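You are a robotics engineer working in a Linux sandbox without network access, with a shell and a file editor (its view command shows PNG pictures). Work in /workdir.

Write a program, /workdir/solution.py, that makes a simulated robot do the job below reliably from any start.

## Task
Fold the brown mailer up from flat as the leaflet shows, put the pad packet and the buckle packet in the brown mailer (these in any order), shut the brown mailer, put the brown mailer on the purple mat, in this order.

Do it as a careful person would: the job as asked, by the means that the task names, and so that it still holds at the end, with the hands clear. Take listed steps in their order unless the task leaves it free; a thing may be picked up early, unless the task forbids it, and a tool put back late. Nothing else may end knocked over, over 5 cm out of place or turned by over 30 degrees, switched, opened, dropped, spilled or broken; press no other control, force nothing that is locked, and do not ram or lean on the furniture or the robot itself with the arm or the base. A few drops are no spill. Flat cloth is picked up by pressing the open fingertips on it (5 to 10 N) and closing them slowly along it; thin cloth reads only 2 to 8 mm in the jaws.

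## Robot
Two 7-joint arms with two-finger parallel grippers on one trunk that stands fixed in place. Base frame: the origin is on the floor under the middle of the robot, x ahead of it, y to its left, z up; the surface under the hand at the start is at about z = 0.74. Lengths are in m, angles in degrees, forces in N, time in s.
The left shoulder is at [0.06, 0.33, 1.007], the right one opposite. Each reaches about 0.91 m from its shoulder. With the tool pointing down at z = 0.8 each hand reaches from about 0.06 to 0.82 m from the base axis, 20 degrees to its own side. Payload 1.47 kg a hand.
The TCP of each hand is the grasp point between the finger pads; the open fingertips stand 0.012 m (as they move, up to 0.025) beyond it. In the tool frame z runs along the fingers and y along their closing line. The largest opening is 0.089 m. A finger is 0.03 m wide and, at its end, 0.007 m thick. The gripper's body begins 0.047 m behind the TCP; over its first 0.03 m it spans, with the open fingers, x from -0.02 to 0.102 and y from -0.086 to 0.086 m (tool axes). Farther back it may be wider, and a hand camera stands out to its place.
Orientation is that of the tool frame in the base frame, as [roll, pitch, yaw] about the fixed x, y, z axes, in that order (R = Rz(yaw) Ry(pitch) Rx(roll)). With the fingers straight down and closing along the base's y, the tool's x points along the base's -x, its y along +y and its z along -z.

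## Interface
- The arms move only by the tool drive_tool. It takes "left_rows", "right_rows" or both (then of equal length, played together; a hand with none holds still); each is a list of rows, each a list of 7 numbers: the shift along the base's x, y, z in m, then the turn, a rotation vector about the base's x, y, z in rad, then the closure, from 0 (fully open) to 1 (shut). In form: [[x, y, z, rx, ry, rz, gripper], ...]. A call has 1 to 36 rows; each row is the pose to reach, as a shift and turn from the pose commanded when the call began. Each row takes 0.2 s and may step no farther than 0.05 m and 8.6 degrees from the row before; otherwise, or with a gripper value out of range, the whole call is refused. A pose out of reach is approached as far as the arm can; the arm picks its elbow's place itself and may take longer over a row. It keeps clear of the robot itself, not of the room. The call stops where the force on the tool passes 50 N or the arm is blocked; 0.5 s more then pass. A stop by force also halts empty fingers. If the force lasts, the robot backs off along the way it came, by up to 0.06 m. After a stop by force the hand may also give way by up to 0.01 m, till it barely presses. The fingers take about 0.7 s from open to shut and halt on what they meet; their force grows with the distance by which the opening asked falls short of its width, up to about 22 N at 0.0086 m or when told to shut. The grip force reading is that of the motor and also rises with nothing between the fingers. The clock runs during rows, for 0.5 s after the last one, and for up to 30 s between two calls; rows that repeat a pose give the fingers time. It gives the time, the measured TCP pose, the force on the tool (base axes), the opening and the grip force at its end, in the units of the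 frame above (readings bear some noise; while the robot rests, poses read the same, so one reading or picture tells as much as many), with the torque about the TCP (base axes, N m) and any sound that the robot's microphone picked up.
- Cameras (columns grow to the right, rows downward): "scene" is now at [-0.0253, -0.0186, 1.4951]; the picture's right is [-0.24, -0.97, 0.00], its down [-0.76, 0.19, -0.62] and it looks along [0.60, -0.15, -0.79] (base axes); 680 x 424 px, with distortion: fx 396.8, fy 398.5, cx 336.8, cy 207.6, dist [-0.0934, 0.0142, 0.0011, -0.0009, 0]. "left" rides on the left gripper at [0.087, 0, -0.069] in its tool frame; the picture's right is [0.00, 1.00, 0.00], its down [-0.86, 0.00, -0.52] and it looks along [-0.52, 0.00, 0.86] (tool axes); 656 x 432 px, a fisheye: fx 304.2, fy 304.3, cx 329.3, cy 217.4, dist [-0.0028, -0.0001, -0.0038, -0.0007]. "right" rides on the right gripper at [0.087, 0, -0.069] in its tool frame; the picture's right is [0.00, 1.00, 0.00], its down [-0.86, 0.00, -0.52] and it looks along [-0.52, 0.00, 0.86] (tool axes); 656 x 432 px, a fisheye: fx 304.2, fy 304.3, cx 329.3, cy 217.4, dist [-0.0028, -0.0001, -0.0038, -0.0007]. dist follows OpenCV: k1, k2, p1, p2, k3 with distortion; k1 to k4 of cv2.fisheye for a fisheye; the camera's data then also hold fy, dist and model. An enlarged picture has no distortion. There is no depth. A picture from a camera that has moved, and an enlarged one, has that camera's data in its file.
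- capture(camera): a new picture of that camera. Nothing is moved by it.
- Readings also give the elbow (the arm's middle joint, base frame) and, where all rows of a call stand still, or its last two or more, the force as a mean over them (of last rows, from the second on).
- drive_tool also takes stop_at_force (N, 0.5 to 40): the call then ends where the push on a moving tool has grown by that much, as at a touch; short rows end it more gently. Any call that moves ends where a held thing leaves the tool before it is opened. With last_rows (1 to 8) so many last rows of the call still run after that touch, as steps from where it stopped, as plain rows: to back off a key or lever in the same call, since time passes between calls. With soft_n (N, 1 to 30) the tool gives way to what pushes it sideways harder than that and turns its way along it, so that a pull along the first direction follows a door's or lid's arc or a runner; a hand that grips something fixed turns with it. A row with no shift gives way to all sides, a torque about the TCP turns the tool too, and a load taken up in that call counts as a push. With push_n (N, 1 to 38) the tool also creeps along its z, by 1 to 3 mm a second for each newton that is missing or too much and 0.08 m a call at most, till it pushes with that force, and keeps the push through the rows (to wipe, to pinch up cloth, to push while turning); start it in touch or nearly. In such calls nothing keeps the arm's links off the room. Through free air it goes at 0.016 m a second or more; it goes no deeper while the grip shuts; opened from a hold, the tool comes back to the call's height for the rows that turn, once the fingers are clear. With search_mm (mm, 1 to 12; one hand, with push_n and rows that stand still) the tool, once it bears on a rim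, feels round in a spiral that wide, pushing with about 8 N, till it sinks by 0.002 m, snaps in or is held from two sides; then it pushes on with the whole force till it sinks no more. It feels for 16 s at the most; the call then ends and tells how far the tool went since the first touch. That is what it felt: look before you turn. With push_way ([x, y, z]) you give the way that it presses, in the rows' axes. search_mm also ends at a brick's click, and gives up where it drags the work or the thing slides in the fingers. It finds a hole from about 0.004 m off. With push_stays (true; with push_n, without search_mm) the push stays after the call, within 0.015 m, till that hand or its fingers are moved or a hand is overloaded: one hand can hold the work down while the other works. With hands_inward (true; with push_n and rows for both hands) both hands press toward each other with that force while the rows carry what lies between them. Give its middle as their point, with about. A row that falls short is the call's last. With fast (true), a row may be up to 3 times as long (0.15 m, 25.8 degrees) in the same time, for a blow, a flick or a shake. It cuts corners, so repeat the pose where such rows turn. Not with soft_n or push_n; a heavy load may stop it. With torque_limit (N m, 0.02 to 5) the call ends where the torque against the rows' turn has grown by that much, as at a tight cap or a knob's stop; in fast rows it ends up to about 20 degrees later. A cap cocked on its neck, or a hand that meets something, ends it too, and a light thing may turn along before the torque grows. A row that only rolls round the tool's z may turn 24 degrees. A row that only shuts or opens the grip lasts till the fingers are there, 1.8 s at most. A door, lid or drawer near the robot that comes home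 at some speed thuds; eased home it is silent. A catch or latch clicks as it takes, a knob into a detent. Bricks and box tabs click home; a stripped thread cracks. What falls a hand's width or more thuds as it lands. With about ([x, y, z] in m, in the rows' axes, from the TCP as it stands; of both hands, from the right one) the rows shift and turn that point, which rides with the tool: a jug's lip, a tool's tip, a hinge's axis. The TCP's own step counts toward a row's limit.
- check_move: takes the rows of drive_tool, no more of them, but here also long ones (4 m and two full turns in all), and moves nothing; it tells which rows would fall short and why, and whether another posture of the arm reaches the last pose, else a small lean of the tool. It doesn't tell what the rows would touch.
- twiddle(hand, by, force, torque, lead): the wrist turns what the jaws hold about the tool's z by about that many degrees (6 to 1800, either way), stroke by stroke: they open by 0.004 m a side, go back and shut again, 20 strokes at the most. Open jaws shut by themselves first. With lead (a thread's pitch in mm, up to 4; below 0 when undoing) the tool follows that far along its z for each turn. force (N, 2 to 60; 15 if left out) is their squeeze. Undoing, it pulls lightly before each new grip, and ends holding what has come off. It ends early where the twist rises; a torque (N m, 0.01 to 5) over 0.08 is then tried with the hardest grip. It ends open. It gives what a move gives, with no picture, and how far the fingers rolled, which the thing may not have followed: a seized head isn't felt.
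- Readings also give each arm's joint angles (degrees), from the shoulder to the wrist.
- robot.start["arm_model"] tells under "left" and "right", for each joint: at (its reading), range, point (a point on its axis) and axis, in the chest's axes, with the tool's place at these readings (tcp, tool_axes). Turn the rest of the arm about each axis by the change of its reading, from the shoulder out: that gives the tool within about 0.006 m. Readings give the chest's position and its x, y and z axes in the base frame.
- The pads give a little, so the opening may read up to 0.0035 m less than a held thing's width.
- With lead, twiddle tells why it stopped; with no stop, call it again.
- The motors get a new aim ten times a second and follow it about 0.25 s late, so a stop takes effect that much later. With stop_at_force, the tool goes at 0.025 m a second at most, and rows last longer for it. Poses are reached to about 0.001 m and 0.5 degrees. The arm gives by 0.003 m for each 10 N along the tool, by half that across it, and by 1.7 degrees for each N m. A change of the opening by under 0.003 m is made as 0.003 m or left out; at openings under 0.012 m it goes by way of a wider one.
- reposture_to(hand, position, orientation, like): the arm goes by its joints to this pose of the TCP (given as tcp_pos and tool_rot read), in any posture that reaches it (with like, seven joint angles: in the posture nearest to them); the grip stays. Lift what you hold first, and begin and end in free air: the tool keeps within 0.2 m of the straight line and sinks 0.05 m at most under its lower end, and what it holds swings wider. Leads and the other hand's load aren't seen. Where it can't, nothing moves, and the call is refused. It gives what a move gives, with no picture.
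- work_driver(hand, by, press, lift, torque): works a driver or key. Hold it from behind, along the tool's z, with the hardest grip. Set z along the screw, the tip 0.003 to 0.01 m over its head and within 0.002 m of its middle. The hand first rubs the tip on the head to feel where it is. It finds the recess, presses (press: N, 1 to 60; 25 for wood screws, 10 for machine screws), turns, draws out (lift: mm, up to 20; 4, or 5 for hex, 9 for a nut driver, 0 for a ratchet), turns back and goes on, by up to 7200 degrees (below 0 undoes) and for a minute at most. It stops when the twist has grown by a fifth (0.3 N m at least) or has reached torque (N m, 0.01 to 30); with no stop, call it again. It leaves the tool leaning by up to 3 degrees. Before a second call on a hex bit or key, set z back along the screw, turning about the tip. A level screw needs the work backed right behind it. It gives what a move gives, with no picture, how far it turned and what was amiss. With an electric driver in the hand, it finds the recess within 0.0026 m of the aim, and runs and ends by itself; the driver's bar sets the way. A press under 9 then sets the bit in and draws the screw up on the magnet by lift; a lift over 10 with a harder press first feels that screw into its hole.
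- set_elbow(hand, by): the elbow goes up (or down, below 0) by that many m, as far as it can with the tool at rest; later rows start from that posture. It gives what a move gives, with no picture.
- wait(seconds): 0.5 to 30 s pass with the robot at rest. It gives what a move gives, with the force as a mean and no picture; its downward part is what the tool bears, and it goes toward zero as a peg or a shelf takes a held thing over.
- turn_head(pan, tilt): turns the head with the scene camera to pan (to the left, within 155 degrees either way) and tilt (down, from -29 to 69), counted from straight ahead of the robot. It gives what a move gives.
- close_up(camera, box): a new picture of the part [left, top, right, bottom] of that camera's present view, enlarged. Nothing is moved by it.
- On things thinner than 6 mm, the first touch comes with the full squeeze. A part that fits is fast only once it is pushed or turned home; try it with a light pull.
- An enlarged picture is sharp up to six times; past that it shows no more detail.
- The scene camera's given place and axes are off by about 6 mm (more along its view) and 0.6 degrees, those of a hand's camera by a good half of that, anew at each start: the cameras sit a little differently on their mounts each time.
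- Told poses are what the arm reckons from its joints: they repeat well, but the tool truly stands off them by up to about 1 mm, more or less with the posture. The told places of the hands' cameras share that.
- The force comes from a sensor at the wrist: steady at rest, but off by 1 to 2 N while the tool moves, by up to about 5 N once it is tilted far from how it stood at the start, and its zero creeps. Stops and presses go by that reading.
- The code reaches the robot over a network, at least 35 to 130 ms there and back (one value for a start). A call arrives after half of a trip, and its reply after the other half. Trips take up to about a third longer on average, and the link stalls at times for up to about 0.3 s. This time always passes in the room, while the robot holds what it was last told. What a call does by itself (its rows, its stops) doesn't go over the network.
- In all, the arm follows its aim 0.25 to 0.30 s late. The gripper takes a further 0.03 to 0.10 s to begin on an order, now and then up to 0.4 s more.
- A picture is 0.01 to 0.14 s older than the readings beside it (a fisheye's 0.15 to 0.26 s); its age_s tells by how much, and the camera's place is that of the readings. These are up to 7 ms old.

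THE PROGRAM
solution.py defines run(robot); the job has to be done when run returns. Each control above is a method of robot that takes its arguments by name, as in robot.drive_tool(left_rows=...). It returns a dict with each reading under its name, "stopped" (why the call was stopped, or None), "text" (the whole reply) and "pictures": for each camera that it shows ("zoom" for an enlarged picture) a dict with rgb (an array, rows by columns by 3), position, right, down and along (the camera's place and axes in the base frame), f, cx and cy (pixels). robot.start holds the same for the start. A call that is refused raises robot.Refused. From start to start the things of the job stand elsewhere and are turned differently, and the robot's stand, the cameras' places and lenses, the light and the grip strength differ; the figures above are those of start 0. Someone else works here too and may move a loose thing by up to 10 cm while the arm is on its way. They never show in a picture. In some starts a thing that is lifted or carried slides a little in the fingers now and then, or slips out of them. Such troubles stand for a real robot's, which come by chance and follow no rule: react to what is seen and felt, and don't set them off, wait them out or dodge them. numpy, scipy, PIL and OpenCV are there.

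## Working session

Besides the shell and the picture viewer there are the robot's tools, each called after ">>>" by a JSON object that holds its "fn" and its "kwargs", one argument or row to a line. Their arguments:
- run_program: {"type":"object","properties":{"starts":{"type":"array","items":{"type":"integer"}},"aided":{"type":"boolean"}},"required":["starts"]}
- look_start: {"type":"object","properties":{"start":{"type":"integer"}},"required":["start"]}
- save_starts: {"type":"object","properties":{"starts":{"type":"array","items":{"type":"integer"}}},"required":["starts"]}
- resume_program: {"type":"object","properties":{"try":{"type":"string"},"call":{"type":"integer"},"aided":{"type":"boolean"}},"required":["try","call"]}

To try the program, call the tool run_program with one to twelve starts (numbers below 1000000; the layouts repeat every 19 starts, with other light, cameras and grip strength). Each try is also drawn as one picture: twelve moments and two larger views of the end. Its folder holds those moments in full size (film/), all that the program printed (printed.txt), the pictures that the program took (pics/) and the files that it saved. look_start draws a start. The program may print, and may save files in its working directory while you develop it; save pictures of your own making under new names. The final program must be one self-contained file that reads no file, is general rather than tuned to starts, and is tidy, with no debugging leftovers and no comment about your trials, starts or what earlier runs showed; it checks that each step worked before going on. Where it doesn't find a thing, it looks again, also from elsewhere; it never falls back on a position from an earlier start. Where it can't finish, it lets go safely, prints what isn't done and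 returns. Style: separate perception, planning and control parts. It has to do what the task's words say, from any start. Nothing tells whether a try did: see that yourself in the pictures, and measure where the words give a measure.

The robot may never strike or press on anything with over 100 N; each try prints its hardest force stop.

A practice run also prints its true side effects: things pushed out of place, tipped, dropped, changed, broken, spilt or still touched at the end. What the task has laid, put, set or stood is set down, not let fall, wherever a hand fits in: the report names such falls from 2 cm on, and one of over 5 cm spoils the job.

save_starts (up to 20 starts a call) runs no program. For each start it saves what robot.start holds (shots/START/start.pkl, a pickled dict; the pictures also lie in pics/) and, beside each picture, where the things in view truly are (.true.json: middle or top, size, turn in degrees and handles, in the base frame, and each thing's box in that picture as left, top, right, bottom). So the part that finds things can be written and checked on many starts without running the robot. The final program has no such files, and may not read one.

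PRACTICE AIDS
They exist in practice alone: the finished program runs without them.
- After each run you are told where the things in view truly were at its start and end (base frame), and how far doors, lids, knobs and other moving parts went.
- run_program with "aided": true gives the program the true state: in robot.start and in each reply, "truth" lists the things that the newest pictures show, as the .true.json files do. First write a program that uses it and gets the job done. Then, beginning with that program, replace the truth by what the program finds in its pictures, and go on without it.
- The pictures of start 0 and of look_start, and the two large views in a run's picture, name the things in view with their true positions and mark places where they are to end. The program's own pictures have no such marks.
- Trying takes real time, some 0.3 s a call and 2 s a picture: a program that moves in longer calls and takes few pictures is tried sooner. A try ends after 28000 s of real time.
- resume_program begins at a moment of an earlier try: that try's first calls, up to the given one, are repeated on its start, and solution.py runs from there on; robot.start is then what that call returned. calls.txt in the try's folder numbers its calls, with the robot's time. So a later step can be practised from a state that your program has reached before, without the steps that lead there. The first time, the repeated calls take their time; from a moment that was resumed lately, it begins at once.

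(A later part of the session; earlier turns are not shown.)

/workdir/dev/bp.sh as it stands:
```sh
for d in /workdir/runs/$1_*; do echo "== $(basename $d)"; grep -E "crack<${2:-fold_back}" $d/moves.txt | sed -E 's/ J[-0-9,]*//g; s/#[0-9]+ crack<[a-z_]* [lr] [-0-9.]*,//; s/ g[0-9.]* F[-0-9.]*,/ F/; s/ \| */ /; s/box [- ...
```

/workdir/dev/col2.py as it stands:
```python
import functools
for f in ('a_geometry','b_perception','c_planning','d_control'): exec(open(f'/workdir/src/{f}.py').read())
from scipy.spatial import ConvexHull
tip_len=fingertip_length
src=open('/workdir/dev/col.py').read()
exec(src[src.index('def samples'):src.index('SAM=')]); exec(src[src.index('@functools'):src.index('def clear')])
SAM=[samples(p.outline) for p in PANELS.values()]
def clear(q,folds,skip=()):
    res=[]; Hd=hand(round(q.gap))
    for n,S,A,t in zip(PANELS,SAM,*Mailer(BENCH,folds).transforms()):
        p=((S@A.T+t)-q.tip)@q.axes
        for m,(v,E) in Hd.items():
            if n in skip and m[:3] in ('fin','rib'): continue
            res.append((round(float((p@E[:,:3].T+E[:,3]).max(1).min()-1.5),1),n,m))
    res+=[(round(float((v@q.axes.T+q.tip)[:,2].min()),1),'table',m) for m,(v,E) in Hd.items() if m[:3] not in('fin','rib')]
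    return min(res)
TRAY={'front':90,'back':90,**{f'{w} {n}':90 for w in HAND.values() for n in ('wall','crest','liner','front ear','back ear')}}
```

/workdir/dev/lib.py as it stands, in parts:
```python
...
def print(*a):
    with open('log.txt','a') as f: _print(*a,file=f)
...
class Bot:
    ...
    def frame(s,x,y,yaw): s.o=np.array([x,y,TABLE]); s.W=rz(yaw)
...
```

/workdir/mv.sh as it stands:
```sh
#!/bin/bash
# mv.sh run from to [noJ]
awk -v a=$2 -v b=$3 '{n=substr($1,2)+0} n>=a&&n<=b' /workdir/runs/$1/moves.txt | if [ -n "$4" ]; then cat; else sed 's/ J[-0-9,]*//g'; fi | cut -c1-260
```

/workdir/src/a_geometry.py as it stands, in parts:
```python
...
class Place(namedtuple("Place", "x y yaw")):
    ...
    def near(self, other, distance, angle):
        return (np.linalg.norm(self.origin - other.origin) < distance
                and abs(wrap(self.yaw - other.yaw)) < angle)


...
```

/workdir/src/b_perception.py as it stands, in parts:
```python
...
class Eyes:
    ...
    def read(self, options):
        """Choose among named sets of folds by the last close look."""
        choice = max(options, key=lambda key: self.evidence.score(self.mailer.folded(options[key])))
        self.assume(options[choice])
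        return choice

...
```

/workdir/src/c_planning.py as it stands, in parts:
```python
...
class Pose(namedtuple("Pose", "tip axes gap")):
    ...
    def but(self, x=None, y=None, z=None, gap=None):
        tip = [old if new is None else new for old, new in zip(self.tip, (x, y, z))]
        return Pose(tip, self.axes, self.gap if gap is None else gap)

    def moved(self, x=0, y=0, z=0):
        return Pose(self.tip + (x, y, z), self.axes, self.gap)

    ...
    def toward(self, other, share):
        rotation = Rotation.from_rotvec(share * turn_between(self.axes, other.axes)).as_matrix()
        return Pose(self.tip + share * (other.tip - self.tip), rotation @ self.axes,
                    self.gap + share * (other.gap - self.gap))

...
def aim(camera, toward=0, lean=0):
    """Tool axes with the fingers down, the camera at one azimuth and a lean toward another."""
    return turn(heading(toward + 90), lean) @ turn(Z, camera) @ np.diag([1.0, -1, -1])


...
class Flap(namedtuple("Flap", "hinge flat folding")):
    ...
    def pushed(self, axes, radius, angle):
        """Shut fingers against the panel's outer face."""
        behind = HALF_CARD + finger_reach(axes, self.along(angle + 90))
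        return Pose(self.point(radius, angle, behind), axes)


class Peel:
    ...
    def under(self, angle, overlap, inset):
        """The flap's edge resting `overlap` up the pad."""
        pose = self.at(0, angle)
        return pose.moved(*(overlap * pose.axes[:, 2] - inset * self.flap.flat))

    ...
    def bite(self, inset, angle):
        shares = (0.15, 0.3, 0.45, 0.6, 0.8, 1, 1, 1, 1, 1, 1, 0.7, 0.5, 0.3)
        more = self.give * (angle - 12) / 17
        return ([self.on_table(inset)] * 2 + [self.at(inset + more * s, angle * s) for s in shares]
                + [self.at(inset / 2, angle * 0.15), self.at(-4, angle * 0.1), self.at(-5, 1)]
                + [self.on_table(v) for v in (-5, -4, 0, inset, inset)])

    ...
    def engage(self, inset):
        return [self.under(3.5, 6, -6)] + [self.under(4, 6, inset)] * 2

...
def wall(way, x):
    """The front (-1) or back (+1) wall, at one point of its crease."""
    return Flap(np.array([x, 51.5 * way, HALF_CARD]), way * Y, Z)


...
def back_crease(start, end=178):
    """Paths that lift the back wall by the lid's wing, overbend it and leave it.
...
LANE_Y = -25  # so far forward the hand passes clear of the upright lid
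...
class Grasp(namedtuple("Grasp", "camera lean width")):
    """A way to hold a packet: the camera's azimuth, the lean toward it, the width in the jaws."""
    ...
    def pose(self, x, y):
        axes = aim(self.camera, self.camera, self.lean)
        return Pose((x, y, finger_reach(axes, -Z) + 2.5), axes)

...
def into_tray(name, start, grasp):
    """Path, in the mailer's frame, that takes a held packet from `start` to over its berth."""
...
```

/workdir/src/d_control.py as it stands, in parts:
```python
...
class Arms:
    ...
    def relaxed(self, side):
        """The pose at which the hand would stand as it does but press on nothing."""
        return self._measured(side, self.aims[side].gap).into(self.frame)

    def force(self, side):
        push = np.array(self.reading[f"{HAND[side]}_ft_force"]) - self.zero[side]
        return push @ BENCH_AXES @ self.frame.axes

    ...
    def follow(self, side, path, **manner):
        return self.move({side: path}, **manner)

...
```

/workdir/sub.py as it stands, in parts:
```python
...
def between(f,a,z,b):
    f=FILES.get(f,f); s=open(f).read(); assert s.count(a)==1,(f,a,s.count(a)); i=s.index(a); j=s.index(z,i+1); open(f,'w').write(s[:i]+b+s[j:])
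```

```bash
cd /workdir && ./ed <<'EOF'
between('C','def back_crease(start, end=178):','def ear_crease','''def back_crease(start, end=178):
    """Paths that lift the back wall by the lid's wing, overbend it and leave it.

    Two things spare the lid's crease: the push slows as the wall resists more, and the fingers
    slide across the lid, not down it, to reach the wall itself.
    """
    def by_wing(angle, radius=132, x=98):
        return wall(1, x).pushed(aim(0, 0, 15), radius, angle)

    def by_wall(angle, radius=48, x=10):
        return wall(1, x).pushed(aim(0, 90, 12), radius, angle)

    crossing = [by_wall(125, 114, 50), by_wall(126, 90, 0), by_wall(128, 50)]
    angles = np.r_[np.linspace(start + 9, 85, 6), np.linspace(88, 125, 18), [125] * 8]
    bend = ([by_wing(start, 190), by_wing(start - 6, 160)] + [by_wing(a) for a in angles]
            + crossing + [by_wall(a) for a in np.linspace(136, end, 12)])
    leave = crossing[::-2] + [by_wing(a) for a in range(120, 79, -10)] + [by_wing(76, 160, 190)]
    return bend, leave


''')
sub('C','''                 crack=40, push=4.2, give=3)''','''                 crack=44, push=4.2, give=3)''')
sub('C','''        return [self.under(3.5, 6, -6)] + [self.under(4, 6, inset)] * 2
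''','''        return [self.under(3.5, 6, -7)] * 3 + [self.under(4, 6, v) for v in (-2, inset, inset)]
''')
between('D','''        for angle, push in peel.bites:''','''        inset += min(0, peel.push''','''        level = self.relaxed(side).tip[2]
        for count, (angle, push) in enumerate(peel.bites + peel.bites[-1:] * 3):
            riding = self.relaxed(side).tip[2] > level + 1.2
            if count >= len(peel.bites) and not riding:
                break
            inset += np.clip((push - self.force(side) @ peel.flap.flat) / 1.6, -2, 4) * (not riding)
            self.follow(side, peel.bite(inset, angle))
''')
between('D','''        self.follow(side, peel.engage(3))''','''        self.follow(side, peel.raise_to''','''        inset = 3
        self.follow(side, peel.engage(inset))
        while self.force(side) @ peel.flap.flat < 1.5 and inset < 9:
            inset += 2
            self.follow(side, peel.engage(inset)[-2:])
        inset += np.clip((peel.push - self.force(side) @ peel.flap.flat) / 2, -1.5, 1.5)
''')
sub('J','if arms.frame.near(place, 18, 6):','if arms.frame.near(place, 11, 6):')
EOF
for r in runs/070*; do grep -h "raise_flap" $r/moves.txt | sed 's/ J[-0-9,]*//; s/ g[0-9.]*//' | awk '{split($4,a,","); if (a[3]<30) printf "%s %s %s %s| ", $4,$5,$7,$8} END{print ""}'; done; for r in runs/070*; do grep -h "crack<fold_front\|crack<roll" $r/moves.txt | awk '{split($4,a,","); if (a[3]<8) printf "%s ", a[3]} END{print ""}'; done
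```

```text
85.2,166.4,9.2 F-0.7,4.6,1.0 back=5 | 174.1,-27.2,6.4 F0.2,-0.3,0.5 RW=6 | -173.9,-26.8,6.2 F0.0,-0.2,0.2 LW=6 | 
84.9,164.6,8.1 F0.0,0.0,0.1 back=6 | 173.8,-26.6,6.2 F0.0,0.1,0.6 RW=6 | -174.1,-26.9,5.7 F0.0,0.2,0.5 LW=6 | 
85.3,168.1,9.3 F-0.3,5.2,0.8 back=5 | 174.4,-26.0,5.8 F0.5,-0.2,0.0 RW=7 | -173.8,-26.8,6.1 F-0.6,-0.4,-0.7 LW=6 | 
85.3,164.8,7.8 F-0.7,-0.2,0.3 back=3 lid=-3| 85.3,164.8,8.2 F-0.4,0.3,0.5 back=6 | 
84.4,164.9,7.3 F-0.2,0.1,0.2 back=2 lid=-3| 84.9,168.3,8.6 F0.3,6.1,0.4 back=6 | 174.5,-26.7,5.6 F0.1,0.5,-0.1 RW=7 | -174.2,-26.2,5.8 F-0.2,-0.5,0.2 LW=6 | 
85.5,167.4,8.8 F-0.9,4.6,0.0  | 
85.1,164.1,7.4 F-0.4,-0.4,0.2 back=2 lid=-3| 84.9,164.8,7.6 F-0.3,2.0,0.5 back=5 | 173.4,-26.7,6.0 F-0.1,-0.5,-0.2 RW=7 | -174.1,-27.4,6.3 F0.0,-0.7,-0.6 LW=7 | 
84.7,166.3,9.1 F-0.4,4.2,0.4 back=5 | 
85.4,167.5,9.4 F0.2,5.3,0.6 back=6 | 174.0,-26.6,5.7 F1.7,-0.7,0.4 RW=7 | -174.0,-26.5,5.9 F0.0,0.2,0.4 LW=7 | 
85.6,167.9,9.7 F-0.8,5.3,0.4 back=7 lid=-1| 173.3,-27.4,5.9 F0.0,0.1,-0.4 RW=6 | -173.6,-26.5,6.2 F0.0,0.1,-0.5 LW=8 | 
84.3,167.5,9.1 F-0.5,5.1,0.7 back=6 lid=-1| 174.3,-27.4,5.7 F0.3,0.5,0.1 RW=6 | -173.8,-27.5,6.1 F-0.5,0.4,-0.3 LW=7 | 
85.3,167.5,9.6 F-0.8,4.0,0.6 back=6 lid=-1| 174.4,-26.3,6.1 F-0.3,-0.6,0.0 RW=6 | -174.0,-26.9,6.0 F-0.2,-0.1,0.5 LW=7 | 
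1.8 1.3 3.6 3.7 4.0 4.3 
2.1 0.7 3.4 3.5 3.6 3.8 
0.6 0.8 3.8 3.8 4.1 4.1 
3.9 4.0 
1.8 0.8 4.1 4.1 4.6 4.6 
1.9 0.9 
0.6 0.5 4.1 4.3 4.1 4.0 
4.3 4.0 
1.5 1.0 4.1 4.1 3.9 4.0 
3.9 3.7 4.0 4.0 4.0 4.3 
1.7 1.1 4.3 4.3 4.1 4.3 
4.1 3.9 4.3 4.4 3.9 3.9 
```

```bash
cd /workdir && ./mv.sh 070_start64 270 276 | cut -c1-150;  ./mv.sh 070_start74 288 294 | cut -c1-150; ./mv.sh 069_start62 43 47 | cut -c1-150;  ./mv.sh 068_start49 255 258 | cut -c1-150; for r in runs/069* runs/070*; do grep -h "set_down<pack" $r/moves.txt | grep -o "\(pad\|buc\) [-0-9.,]* z[0-9]* t[0-9]*" | tr '\n' '|'; echo; done | grep .
```

```text
#270 probe<pick l -331.9,602.3,5.1 g66.0 F0.1,-0.5,-0.1 | 
#271 pick<pack l -332.1,601.1,30.0 g39.6 F-0.3,-0.6,-0.6 |  buc -329.0,599.0,-50.0 z33 t0
#273 pack l -293.2,-13.9,29.6 g30.0 F-0.1,-0.6,-0.5 |  buc -303.0,505.0,-49.0 z8 t0
#274 retreat<withdraw l -279.0,-27.8,118.0 g42.0 F-0.1,-0.8,-0.3 | 
#275 _wait_at<stand_aside l -254.2,-32.1,259.5 g42.0 F-0.5,-0.5,-0.6 | 
#276 repose<_wait_at l -253.7,-30.5,260.0 g42.0 F0.2,-0.6,-0.6 | 
#288 probe<pick l -228.9,645.9,4.4 g66.1 F-0.1,-0.2,0.2 | 
#289 pick<pack l -228.9,646.4,29.4 g39.5 F-0.4,0.2,0.4 | 
#291 pack l -289.8,37.3,29.2 g30.1 F-0.3,0.0,0.0 |  buc -291.0,532.0,-156.0 z8 t0
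#292 retreat<withdraw l -305.0,36.9,118.1 g41.6 F-0.1,0.0,0.2 | 
#293 _wait_at<stand_aside l -255.2,-22.6,260.0 g42.0 F-0.1,0.2,0.5 | 
#294 repose<_wait_at l -254.9,-22.1,259.8 g42.0 F-0.1,-0.1,0.4 | 
#43 probe<pick l -161.1,380.8,5.7 g66.3 F0.3,0.1,0.4 | 
#44 pick l -161.2,380.7,30.8 g39.4 F-0.1,0.0,0.1 | 
#45 park l -381.0,455.5,29.2 g29.9 F0.2,0.1,0.2 |  buc -337.0,440.0,0.0 z8 t0
#46 retreat<withdraw l -361.8,455.8,116.7 g42.2 F-0.1,-0.2,0.3 | 
#47 _wait_at<clear_view l -429.6,349.5,250.0 g42.2 F-0.3,0.0,0.1 | 
#256 pack l -291.5,-21.0,30.3 g46.7 F0.2,-0.3,0.3 |  pad -293.0,437.0,-38.0 z35 t0
#257 pack l -70.2,-24.7,85.3 g36.5 F0.3,-0.1,0.1 |  pad -119.0,431.0,-91.0 z8 t0
#258 retreat<withdraw l -59.4,-45.1,172.4 g48.5 F0.1,-0.3,-0.2 | 
buc 36.0,465.0,-90.0 z18 t13|buc 38.0,465.0,-90.0 z11 t0|pad -27.0,463.0,-90.0 z17 t7|
buc 39.0,466.0,89.0 z18 t13|pad -24.0,466.0,90.0 z17 t7|pad -26.0,465.0,89.0 z11 t0|
buc 38.0,465.0,-90.0 z20 t13|pad -26.0,466.0,90.0 z18 t7|
buc 35.0,463.0,-90.0 z19 t13|buc 37.0,463.0,-89.0 z11 t0|
buc 37.0,465.0,90.0 z18 t13|buc 39.0,465.0,90.0 z11 t0|pad -26.0,467.0,-90.0 z16 t7|
buc 38.0,465.0,90.0 z19 t13|buc 40.0,464.0,90.0 z11 t0|pad -25.0,467.0,90.0 z17 t7|
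buc 38.0,465.0,-90.0 z18 t13|buc 40.0,465.0,-91.0 z11 t0|pad -25.0,466.0,-91.0 z16 t7|
buc 38.0,466.0,-90.0 z19 t13|buc 40.0,466.0,-90.0 z11 t0|pad -25.0,467.0,90.0 z18 t7|
buc 40.0,459.0,-92.0 z19 t14|buc 43.0,460.0,-92.0 z11 t0|pad -23.0,463.0,87.0 z16 t7|
buc 37.0,468.0,91.0 z17 t13|buc 39.0,468.0,91.0 z11 t0|pad -25.0,466.0,-89.0 z17 t7|
buc 39.0,466.0,-89.0 z19 t13|buc 41.0,466.0,-89.0 z11 t0|pad -24.0,465.0,90.0 z17 t7|
buc 38.0,466.0,-90.0 z19 t13|buc 40.0,465.0,-90.0 z11 t0|pad -26.0,463.0,90.0 z18 t7|
buc 38.0,466.0,-90.0 z19 t13|buc 40.0,466.0,-90.0 z11 t0|pad -25.0,464.0,-90.0 z17 t7|
buc 37.0,465.0,-90.0 z19 t13|pad -27.0,464.0,-90.0 z17 t7|
buc 38.0,463.0,90.0 z19 t13|buc 40.0,463.0,90.0 z11 t0|pad -26.0,465.0,-91.0 z15 t7|
```

```bash
cd /workdir && cat > /tmp/a.py <<'EOF'
exec(open('/workdir/dev/col2.py').read())
def dense(p,n=4): return [a.toward(b,s) for a,b in zip(p,p[1:]) for s in np.arange(n)/n]+p[-1:]
for name,w in (('pad',48),('buckle',40)):
  g=Grasp(40,13,w); path,berth=into_tray(name,g.pose(-300,100).moved(z=24),g)
  for ys in ((-25,-25,0),(-12,-4,0),(-8,0,0)):
    p=path[-4:-3]+[berth.but(-140,ys[0],86),berth.but(-85,ys[1],86),berth.but(y=ys[1],z=86),berth.but(y=ys[2],z=74),berth]
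    for L in (1,12):
      print(name,ys,L,[min(clear(q.but(gap=w),{**TRAY,'lid':L}) for q in dense([a,b])) for a,b in zip(p,p[1:])])
EOF
python3 /tmp/a.py
```

```text
pad (-25, -25, 0) 1 [(23.3, 'left crest', 'fing-1'), (14.3, 'front', 'fing-1'), (14.3, 'front', 'fing-1'), (12.1, 'tuck', 'plug'), (1.3, 'floor', 'fing-1')]
pad (-25, -25, 0) 12 [(23.3, 'left crest', 'fing-1'), (11.4, 'tuck', 'plug'), (10.6, 'tuck', 'plug'), (-10.4, 'tuck', 'plug'), (-10.4, 'tuck', 'plug')]
pad (-12, -4, 0) 1 [(23.2, 'left crest', 'fing-1'), (14.8, 'left crest', 'fing-1'), (15.2, 'tuck', 'plug'), (12.1, 'tuck', 'plug'), (1.3, 'floor', 'fing-1')]
pad (-12, -4, 0) 12 [(23.2, 'left crest', 'fing-1'), (-8.6, 'tuck', 'plug'), (-9.0, 'tuck', 'plug'), (-10.4, 'tuck', 'plug'), (-10.4, 'tuck', 'plug')]
pad (-8, 0, 0) 1 [(23.2, 'left crest', 'fing-1'), (11.9, 'tuck', 'plug'), (11.8, 'tuck', 'plug'), (11.8, 'tuck', 'plug'), (1.3, 'floor', 'fing-1')]
pad (-8, 0, 0) 12 [(23.2, 'left crest', 'fing-1'), (-10.4, 'tuck', 'plug'), (-12.5, 'tuck', 'plug'), (-12.5, 'tuck', 'plug'), (-10.4, 'tuck', 'plug')]
buckle (-25, -25, 0) 1 [(29.0, 'left wall', 'fing-1'), (17.5, 'left wall', 'fing1'), (12.0, 'left crest', 'fing1'), (12.3, 'tuck', 'plug'), (1.4, 'floor', 'fing1')]
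buckle (-25, -25, 0) 12 [(29.0, 'left wall', 'fing-1'), (17.4, 'tuck', 'plug'), (10.5, 'tuck', 'plug'), (-10.0, 'tuck', 'plug'), (-10.0, 'tuck', 'plug')]
buckle (-12, -4, 0) 1 [(28.0, 'left wall', 'fing-1'), (17.5, 'left wall', 'fing1'), (12.0, 'left crest', 'fing1'), (12.3, 'tuck', 'plug'), (1.4, 'floor', 'fing1')]
buckle (-12, -4, 0) 12 [(28.0, 'left wall', 'fing-1'), (16.0, 'tuck', 'plug'), (-8.8, 'tuck', 'plug'), (-10.0, 'tuck', 'plug'), (-10.0, 'tuck', 'plug')]
buckle (-8, 0, 0) 1 [(27.8, 'left wall', 'fing-1'), (17.1, 'tuck', 'plug'), (11.9, 'left crest', 'fing1'), (12.1, 'tuck', 'plug'), (1.4, 'floor', 'fing1')]
buckle (-8, 0, 0) 12 [(27.8, 'left wall', 'fing-1'), (15.4, 'tuck', 'plug'), (-12.3, 'tuck', 'plug'), (-12.3, 'tuck', 'plug'), (-10.0, 'tuck', 'plug')]
```

```bash
cd /workdir && wc -l src/*.py && cat mk && grep -n "def into_tray" -A45 src/c_planning.py src/e_job.py | head -120
```

```text
  156 src/a_geometry.py
  527 src/b_perception.py
  561 src/c_planning.py
  238 src/d_control.py
  558 src/e_job.py
 2040 total
#!/bin/bash
# mk final | mk "cfg python" [run step]
cd /workdir; cat src/[a-e]_*.py > solution.py
if [ "$1" != final ]; then cat dev/wrap.py >> solution.py; [ -f dev/hook.py ] && cat dev/hook.py >> solution.py; echo "CFG.update($1)" >> solution.py
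 if [ -n "$2" ]; then l=$(grep "'what': '[a-z ]*$3" runs/$2*/states.txt | head -1); echo "CFG.update(resume=$l)" >> solution.py; base=$(cat runs/$2*/base 2>/dev/null || echo 0); echo "resume at call $(( $(echo "$l" | sed "s/{'n': \([0-9]*\).*/\1/") + base ))"; fi
fi; python3 -m py_compile solution.py
src/c_planning.py:466:def into_tray(name, start, grasp):
src/c_planning.py-467-    """Path, in the mailer's frame, that takes a held packet from `start` to over its berth."""
src/c_planning.py-468-    (x, y, tilt), lean = PACKET_BERTH[name], grasp.lean
src/c_planning.py-469-    gate = np.array([SWING_X, LANE_Y, start.tip[2]])
src/c_planning.py-470-    path = [start.but(x=min(start.tip[0], SWING_X))]
src/c_planning.py-471-    cameras = np.linspace(wrap(azimuth(start.axes[:, 0]) - 90) + 90, -45, 6)
src/c_planning.py-472-    path += [Pose(tip, aim(camera, camera, lean))
src/c_planning.py-473-             for tip, camera in zip(np.linspace(path[0].tip, gate, 6), cameras)]
src/c_planning.py-474-    path.append(Pose(gate + 100 * X, aim(-70, -70, lean)))
src/c_planning.py-475-    axes = turn(Y, tilt) @ aim(-90, -90, lean)
src/c_planning.py-476-    berth = Pose((x, y, 2 * HALF_CARD + finger_reach(axes, -Z, grasp.width + 8) + 1.5), axes)
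src/c_planning.py-477-    over = [berth.but(-140, LANE_Y, 86), berth.but(y=LANE_Y, z=86), berth.but(y=0, z=74)]
src/c_planning.py-478-    return path + over, berth
src/c_planning.py-479-
src/c_planning.py-480-
src/c_planning.py-481-# --- Shutting and carrying ----------------------------------------------------------------------
src/c_planning.py-482-
src/c_planning.py-483-LID = Flap(np.array([-40, 51.5, 58.3]), Z, -Y)
src/c_planning.py-484-LID_LENGTH = 99.8
src/c_planning.py-485-CREST_HOLD = pad_at((86.5, 0, 60), aim(-90, 0, 35), 20, X)
src/c_planning.py-486-SIDE_LOOK = Pose((160, 30, 35), aim(-90, 0, 35))
src/c_planning.py-487-
src/c_planning.py-488-
src/c_planning.py-489-def tuck_crease(start):
src/c_planning.py-490-    """Paths that pinch the tuck flap from the right, overbend it and leave it."""
src/c_planning.py-491-    def holding(angle, gap=2):
src/c_planning.py-492-        fold = turn(X, angle)
src/c_planning.py-493-        return Pose((0, 51.5, 158.1) + fold @ (55, 0, 27),
src/c_planning.py-494-                    fold @ aim(0, 0, np.interp(angle, (0, 110), (60, 84))), gap)
src/c_planning.py-495-
src/c_planning.py-496-    come = [holding(0, 70).moved(90, 0, 50), holding(start, 70).backed(100)]
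src/c_planning.py-497-    come += [holding(start, gap) for gap in (70, 12, 2, 2, 2)]
src/c_planning.py-498-    bend = [holding(a) for a in np.linspace(start + 8, 128, 16)]
src/c_planning.py-499-    leave = [holding(a) for a in (115, 100, 85, 75)] + [holding(75, 24)] * 2
src/c_planning.py-500-    return come, bend, leave + [leave[-1].moved(x=120)]
src/c_planning.py-501-
src/c_planning.py-502-
src/c_planning.py-503-def wing_crease(side):
src/c_planning.py-504-    """Paths to a wing of the upright lid, to overbend it and to leave it."""
src/c_planning.py-505-    wing = Flap(np.array([77, 51.5, 112]), X, -Y)
src/c_planning.py-506-
src/c_planning.py-507-    def pushing(angle):
src/c_planning.py-508-        toward = np.interp(angle, (0, 140), (15, -42))
src/c_planning.py-509-        radius = np.interp(angle, (45, 105), (42, 38))
src/c_planning.py-510-        return wing.pushed(aim(toward + 175, toward, 68), radius, angle)
src/c_planning.py-511-
```

```bash
cd /workdir && ./ed <<'EOF'
sub('C',"""    over = [berth.but(-140, LANE_Y, 86), berth.but(y=LANE_Y, z=86), berth.but(y=0, z=74)]
""","""    over = [berth.but(-140, -12, 86), berth.but(-85, -4, 86), berth.but(y=-4, z=86),
            berth.but(y=0, z=74)]
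""")
EOF
ls dev/hook.py 2>/dev/null; ./mk "truth=False,tries=4"; cat dev/wrap.py
```

```text
# ---------------- dev wrapper ----------------
import pickle as _pk, time as _t, traceback as _tb, sys as _sys
CFG=dict(stop=None,verbose=1,resume=None,tries=4,truth=False,hook=None)
def log(*a):
    with open('log.txt','a') as f: print(*a,file=f)
TN={'front wall':'front','back wall':'back','lid':'lid','tuck flap':'tuck'}
for _w in ('left','right'):
    TN.update({f'{_w} outer wall':f'{_w} wall',f'{_w} wall top':f'{_w} crest',f'{_w} inner wall':f'{_w} liner',f'{_w} lid wing':f'{_w} wing',f'{_w} front ear':f'{_w} front ear',f'{_w} back ear':f'{_w} back ear'})
def short(n): return ''.join(w[0] for w in n.split()).upper()+('g' if 'wing' in n else '') if ' ' in n else n[:4]
def v3(v): return ','.join('%.1f'%a for a in v)
def tplace(t):
    p=to_bench(t.get('centre',t.get('top'))); return Place(p[0],p[1],wrap(t['yaw']+90))
def true_mailer(T):
    if 'brown mailer' not in T: return None
    c=tplace(T['brown mailer']); folds={v:T['brown mailer '+k]['now'] for k,v in TN.items() if 'brown mailer '+k in T}
    ax=[T['brown mailer '+k]['axis'] for k in ('front wall','back wall','left outer wall','right outer wall','lid','tuck flap') if 'brown mailer '+k in T]
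    yaw=c.yaw+np.mean([0]+[wrap(azimuth(a)-c.yaw,90) for a in ax])
    piv={'front wall':(0,-51.5,0),'back wall':(0,51.5,0),'left outer wall':(-88.2,0,0),'right outer wall':(88.2,0,0)}
    o=np.mean([c.origin]+[to_bench(T['brown mailer '+k]['pivot'])-turn(Z,yaw)@v for k,v in piv.items() if 'brown mailer '+k in T],0)
    return Mailer(Place(o[0],o[1],yaw),folds)
class Spy:
    def __init__(s,r): s.r=r; s.n=0; s.start=r.start; s.Refused=r.Refused; s.T={t['name']:t for t in r.start.get('truth') or []}; s.all=dict(s.T); s.seen={}; s.time=0; s.job=None
    def __getattr__(s,name):
        def f(**k):
            r=getattr(s.r,name)(**k); s.n+=1; s.time=r.get('time',s.time)
            if r.get('truth'): s.T={t['name']:t for t in r['truth']}; s.all.update(s.T)
            ex=[l[:170] for l in r['text'].split('\n') if not l.startswith(('left_','right_','chest','head','truth','time','right j','left j','stops so'))]
            if name in('drive_tool','reposture_to','wait'):
                o=''; m=true_mailer(s.T)
                if m:
                    ch={n:a for n,a in m.folds.items() if abs(a-s.seen.get(n,0))>1.5}; s.seen.update(ch)
                    o=' '.join('%s=%.0f'%(short(n),a) for n,a in ch.items())
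                    if not m.place.near(s.seen.get('P',BENCH),1.5,.7): s.seen['P']=m.place; o+=' box '+v3(m.place)
                    if s.T['brown mailer']['tilt']>1: o+=' tilt %d'%s.T['brown mailer']['tilt']
                for n in ('pad packet','buckle packet','purple mat'):
                    if n in s.T and not tplace(s.T[n]).near(s.seen.get(n,BENCH),2,3): s.seen[n]=tplace(s.T[n]); o+=' %s %s z%.0f t%s'%(n[:3],v3(s.seen[n]),to_bench(s.T[n].get('centre',s.T[n].get('top')))[2],s.T[n].get('tilt'))
                hs=[h for h in HAND.values() if h+'_rows' in k or k.get('hand')==h]
                fr=_sys._getframe(1); names=[]
                while fr:
                    if fr.f_code.co_name not in('move','follow','<lambda>','run','attempt','f','<module>','both'): names.append(fr.f_code.co_name)
                    if fr.f_code.co_name=='attempt': break
                    fr=fr.f_back
                with open('moves.txt','a') as fo: print('#%d'%s.n,'<'.join(names[:2]),' '.join('%s %s g%.1f F%s J%s'%(h[0],v3(s.job.arms.frame.inward(to_bench(r[h+'_tcp_pos'])+fingertip_length(r[h+'_finger_gap']*1000)*(BENCH_AXES.T@Rotation.from_euler('xyz',r[h+'_tool_rot'],degrees=True).as_matrix()[:,2]))),r[h+'_finger_gap']*1000,v3(np.array(r[h+'_ft_force'])@BENCH_AXES),','.join('%.0f'%a for a in r[h+'_joint angles'])) for h in hs),'|',o,file=fo)
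                if ex and not (names[0]=='lift' and 'left the tool' in ex[0]): log('  #%d'%s.n,names[:2],ex)
            return r
        return f
def run(robot):
    spy=Spy(robot); job=Job(spy); spy.job=job; E=job.eyes; t0=_t.time()
    def dump(tag,**k): _pk.dump(dict(place=tuple(E.mailer.place),folds=E.mailer.folds,mounts=E.mounts,T=spy.T,all=spy.all,step=job.steps[0][0],**k),open('%03d_%s.pkl'%(spy.n,tag),'wb'))
    def after(name,fn):
        old=getattr(E,name)
        def f(*a,**k): r=old(*a,**k); fn(r,*a); return r
        setattr(E,name,f)
    def err(tag):
        m=true_mailer(spy.T); p=E.mailer.place
        log('  #%d %s'%(spy.n,tag),'err '+v3((p.x-m.place.x,p.y-m.place.y,wrap(p.yaw-m.place.yaw))) if m else v3(p))
    after('view',lambda v,*a:dump(v.camera,pic=v.picture)); after('zoom',lambda v,*a:dump('zoom',pic=v.picture))
    after('find_mailer',lambda r,*a:err('find %s'%(r and v3(r)))); after('calibrate',lambda r,*a:err('calib %s'%r))
    after('read_lid',lambda r,*a:log('  #%d lid'%spy.n,r,true_mailer(spy.all) and true_mailer(spy.all).folds['lid']))
    oldtrack=E.track
    def track(*a):
        r=oldtrack(*a); err(('track' if r else 'TRACK FAIL')+' %.3f'%E.evidence.misfit(E.mailer)); return r
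    E.track=track
    oldread=E.read
    def read(options,*a):
        c=oldread(options,*a); m=true_mailer(spy.all)
        log('  #%d read'%spy.n,c,{short(n):round(m.folds.get(n,999)) for n in options[c]} if m else list(options[c])[0])
        if CFG['truth']:
            c=min(options,key=lambda k:sum(abs(a-m.folds.get(n,a))*(.1 if 'ear' in n else 1) for n,a in options[k].items())+1e-3*(k!=c)); E.assume(options[c])
        return c
    E.read=read
    oldfm=fit_mailer
    def fitm(v,*a,**k):
        r=oldfm(v,*a,**k)
        if len(v)>1: log('  #%d seen %.2f'%(spy.n,r[1]))
        return r
    globals()['fit_mailer']=fitm
    oldfit=fit_packet
    def fitp(view,name,*a,**k):
        p,c=oldfit(view,name,*a,**k); t=spy.T.get(name+' packet'); t=t and tplace(t)
        log('  #%d packet %s %s %.2f'%(spy.n,name,view.camera,c),'err '+v3((p.x-t.x,p.y-t.y,wrap(p.yaw-t.yaw,180))) if t else v3(p)); return p,c
    globals()['fit_packet']=fitp
    oldinit=Hitch.__init__
    def hinit(s,*a): oldinit(s,*a); log('  #%d HITCH'%spy.n,*a)
    Hitch.__init__=hinit
    try:
        if CFG['resume']:
            R=CFG['resume']; E.mailer=Mailer(Place(*R['place']),R['folds']); E.mounts={k:np.array(v) for k,v in R['mounts'].items()}; job.route=E.mailer.place.outward(BLANK_CENTRE)[None]
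            job.arms.frame=E.mailer.place; job.arms.aims={s:Pose(a,np.array(b),g) for s,(a,b,g) in R['aims'].items()}
            job.holds={k:globals()[v] for k,v in R.get('holds',[R['holder']] if R.get('holder') else [])}; job.steps=job.steps[[w for w,_ in job.steps].index(R['what']):]; E.survey(); job.shapes=R.get('shapes',job.shapes); job.tray_place=Place(*R.get('tray',(0,456,0))); job.work_place=Place(*R.get('work',R['place'])); job.mat=E.plan.mat()
        if CFG['hook']: CFG['hook'](job,spy)
        while job.steps:
            what,step=job.steps[0]
            with open('states.txt','a') as f: print(repr(dict(n=spy.n,what=what,shapes=job.shapes,work=[float(v) for v in job.work_place or (0,456,0)],tray=[float(v) for v in job.tray_place or (0,456,0)],place=[float(v) for v in E.mailer.place],folds={k:float(v) for k,v in E.mailer.folds.items()},mounts={k:v.tolist() for k,v in E.mounts.items()},aims={s:(p.tip.tolist(),p.axes.tolist(),p.gap) for s,p in job.arms.aims.items()},holds=[(sd,[k for k,v in globals().items() if v is h][0]) for sd,h in job.holds.items()])),file=f)
            if what==CFG['stop']: break
            log('#%d t=%.0f real=%.0f %s'%(spy.n,spy.time,_t.time()-t0,what))
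            job.attempt(step,CFG['tries']); job.steps.pop(0)
        log('#%d t=%.0f real=%.0f END'%(spy.n,spy.time,_t.time()-t0))
    except GiveUp as e: log('GIVEUP',e)
    except Exception: log(' | '.join(l.strip()[-110:] for l in _tb.format_exc().split('\n')[3:] if l.strip().startswith('File') or not l.startswith(' ')))
```

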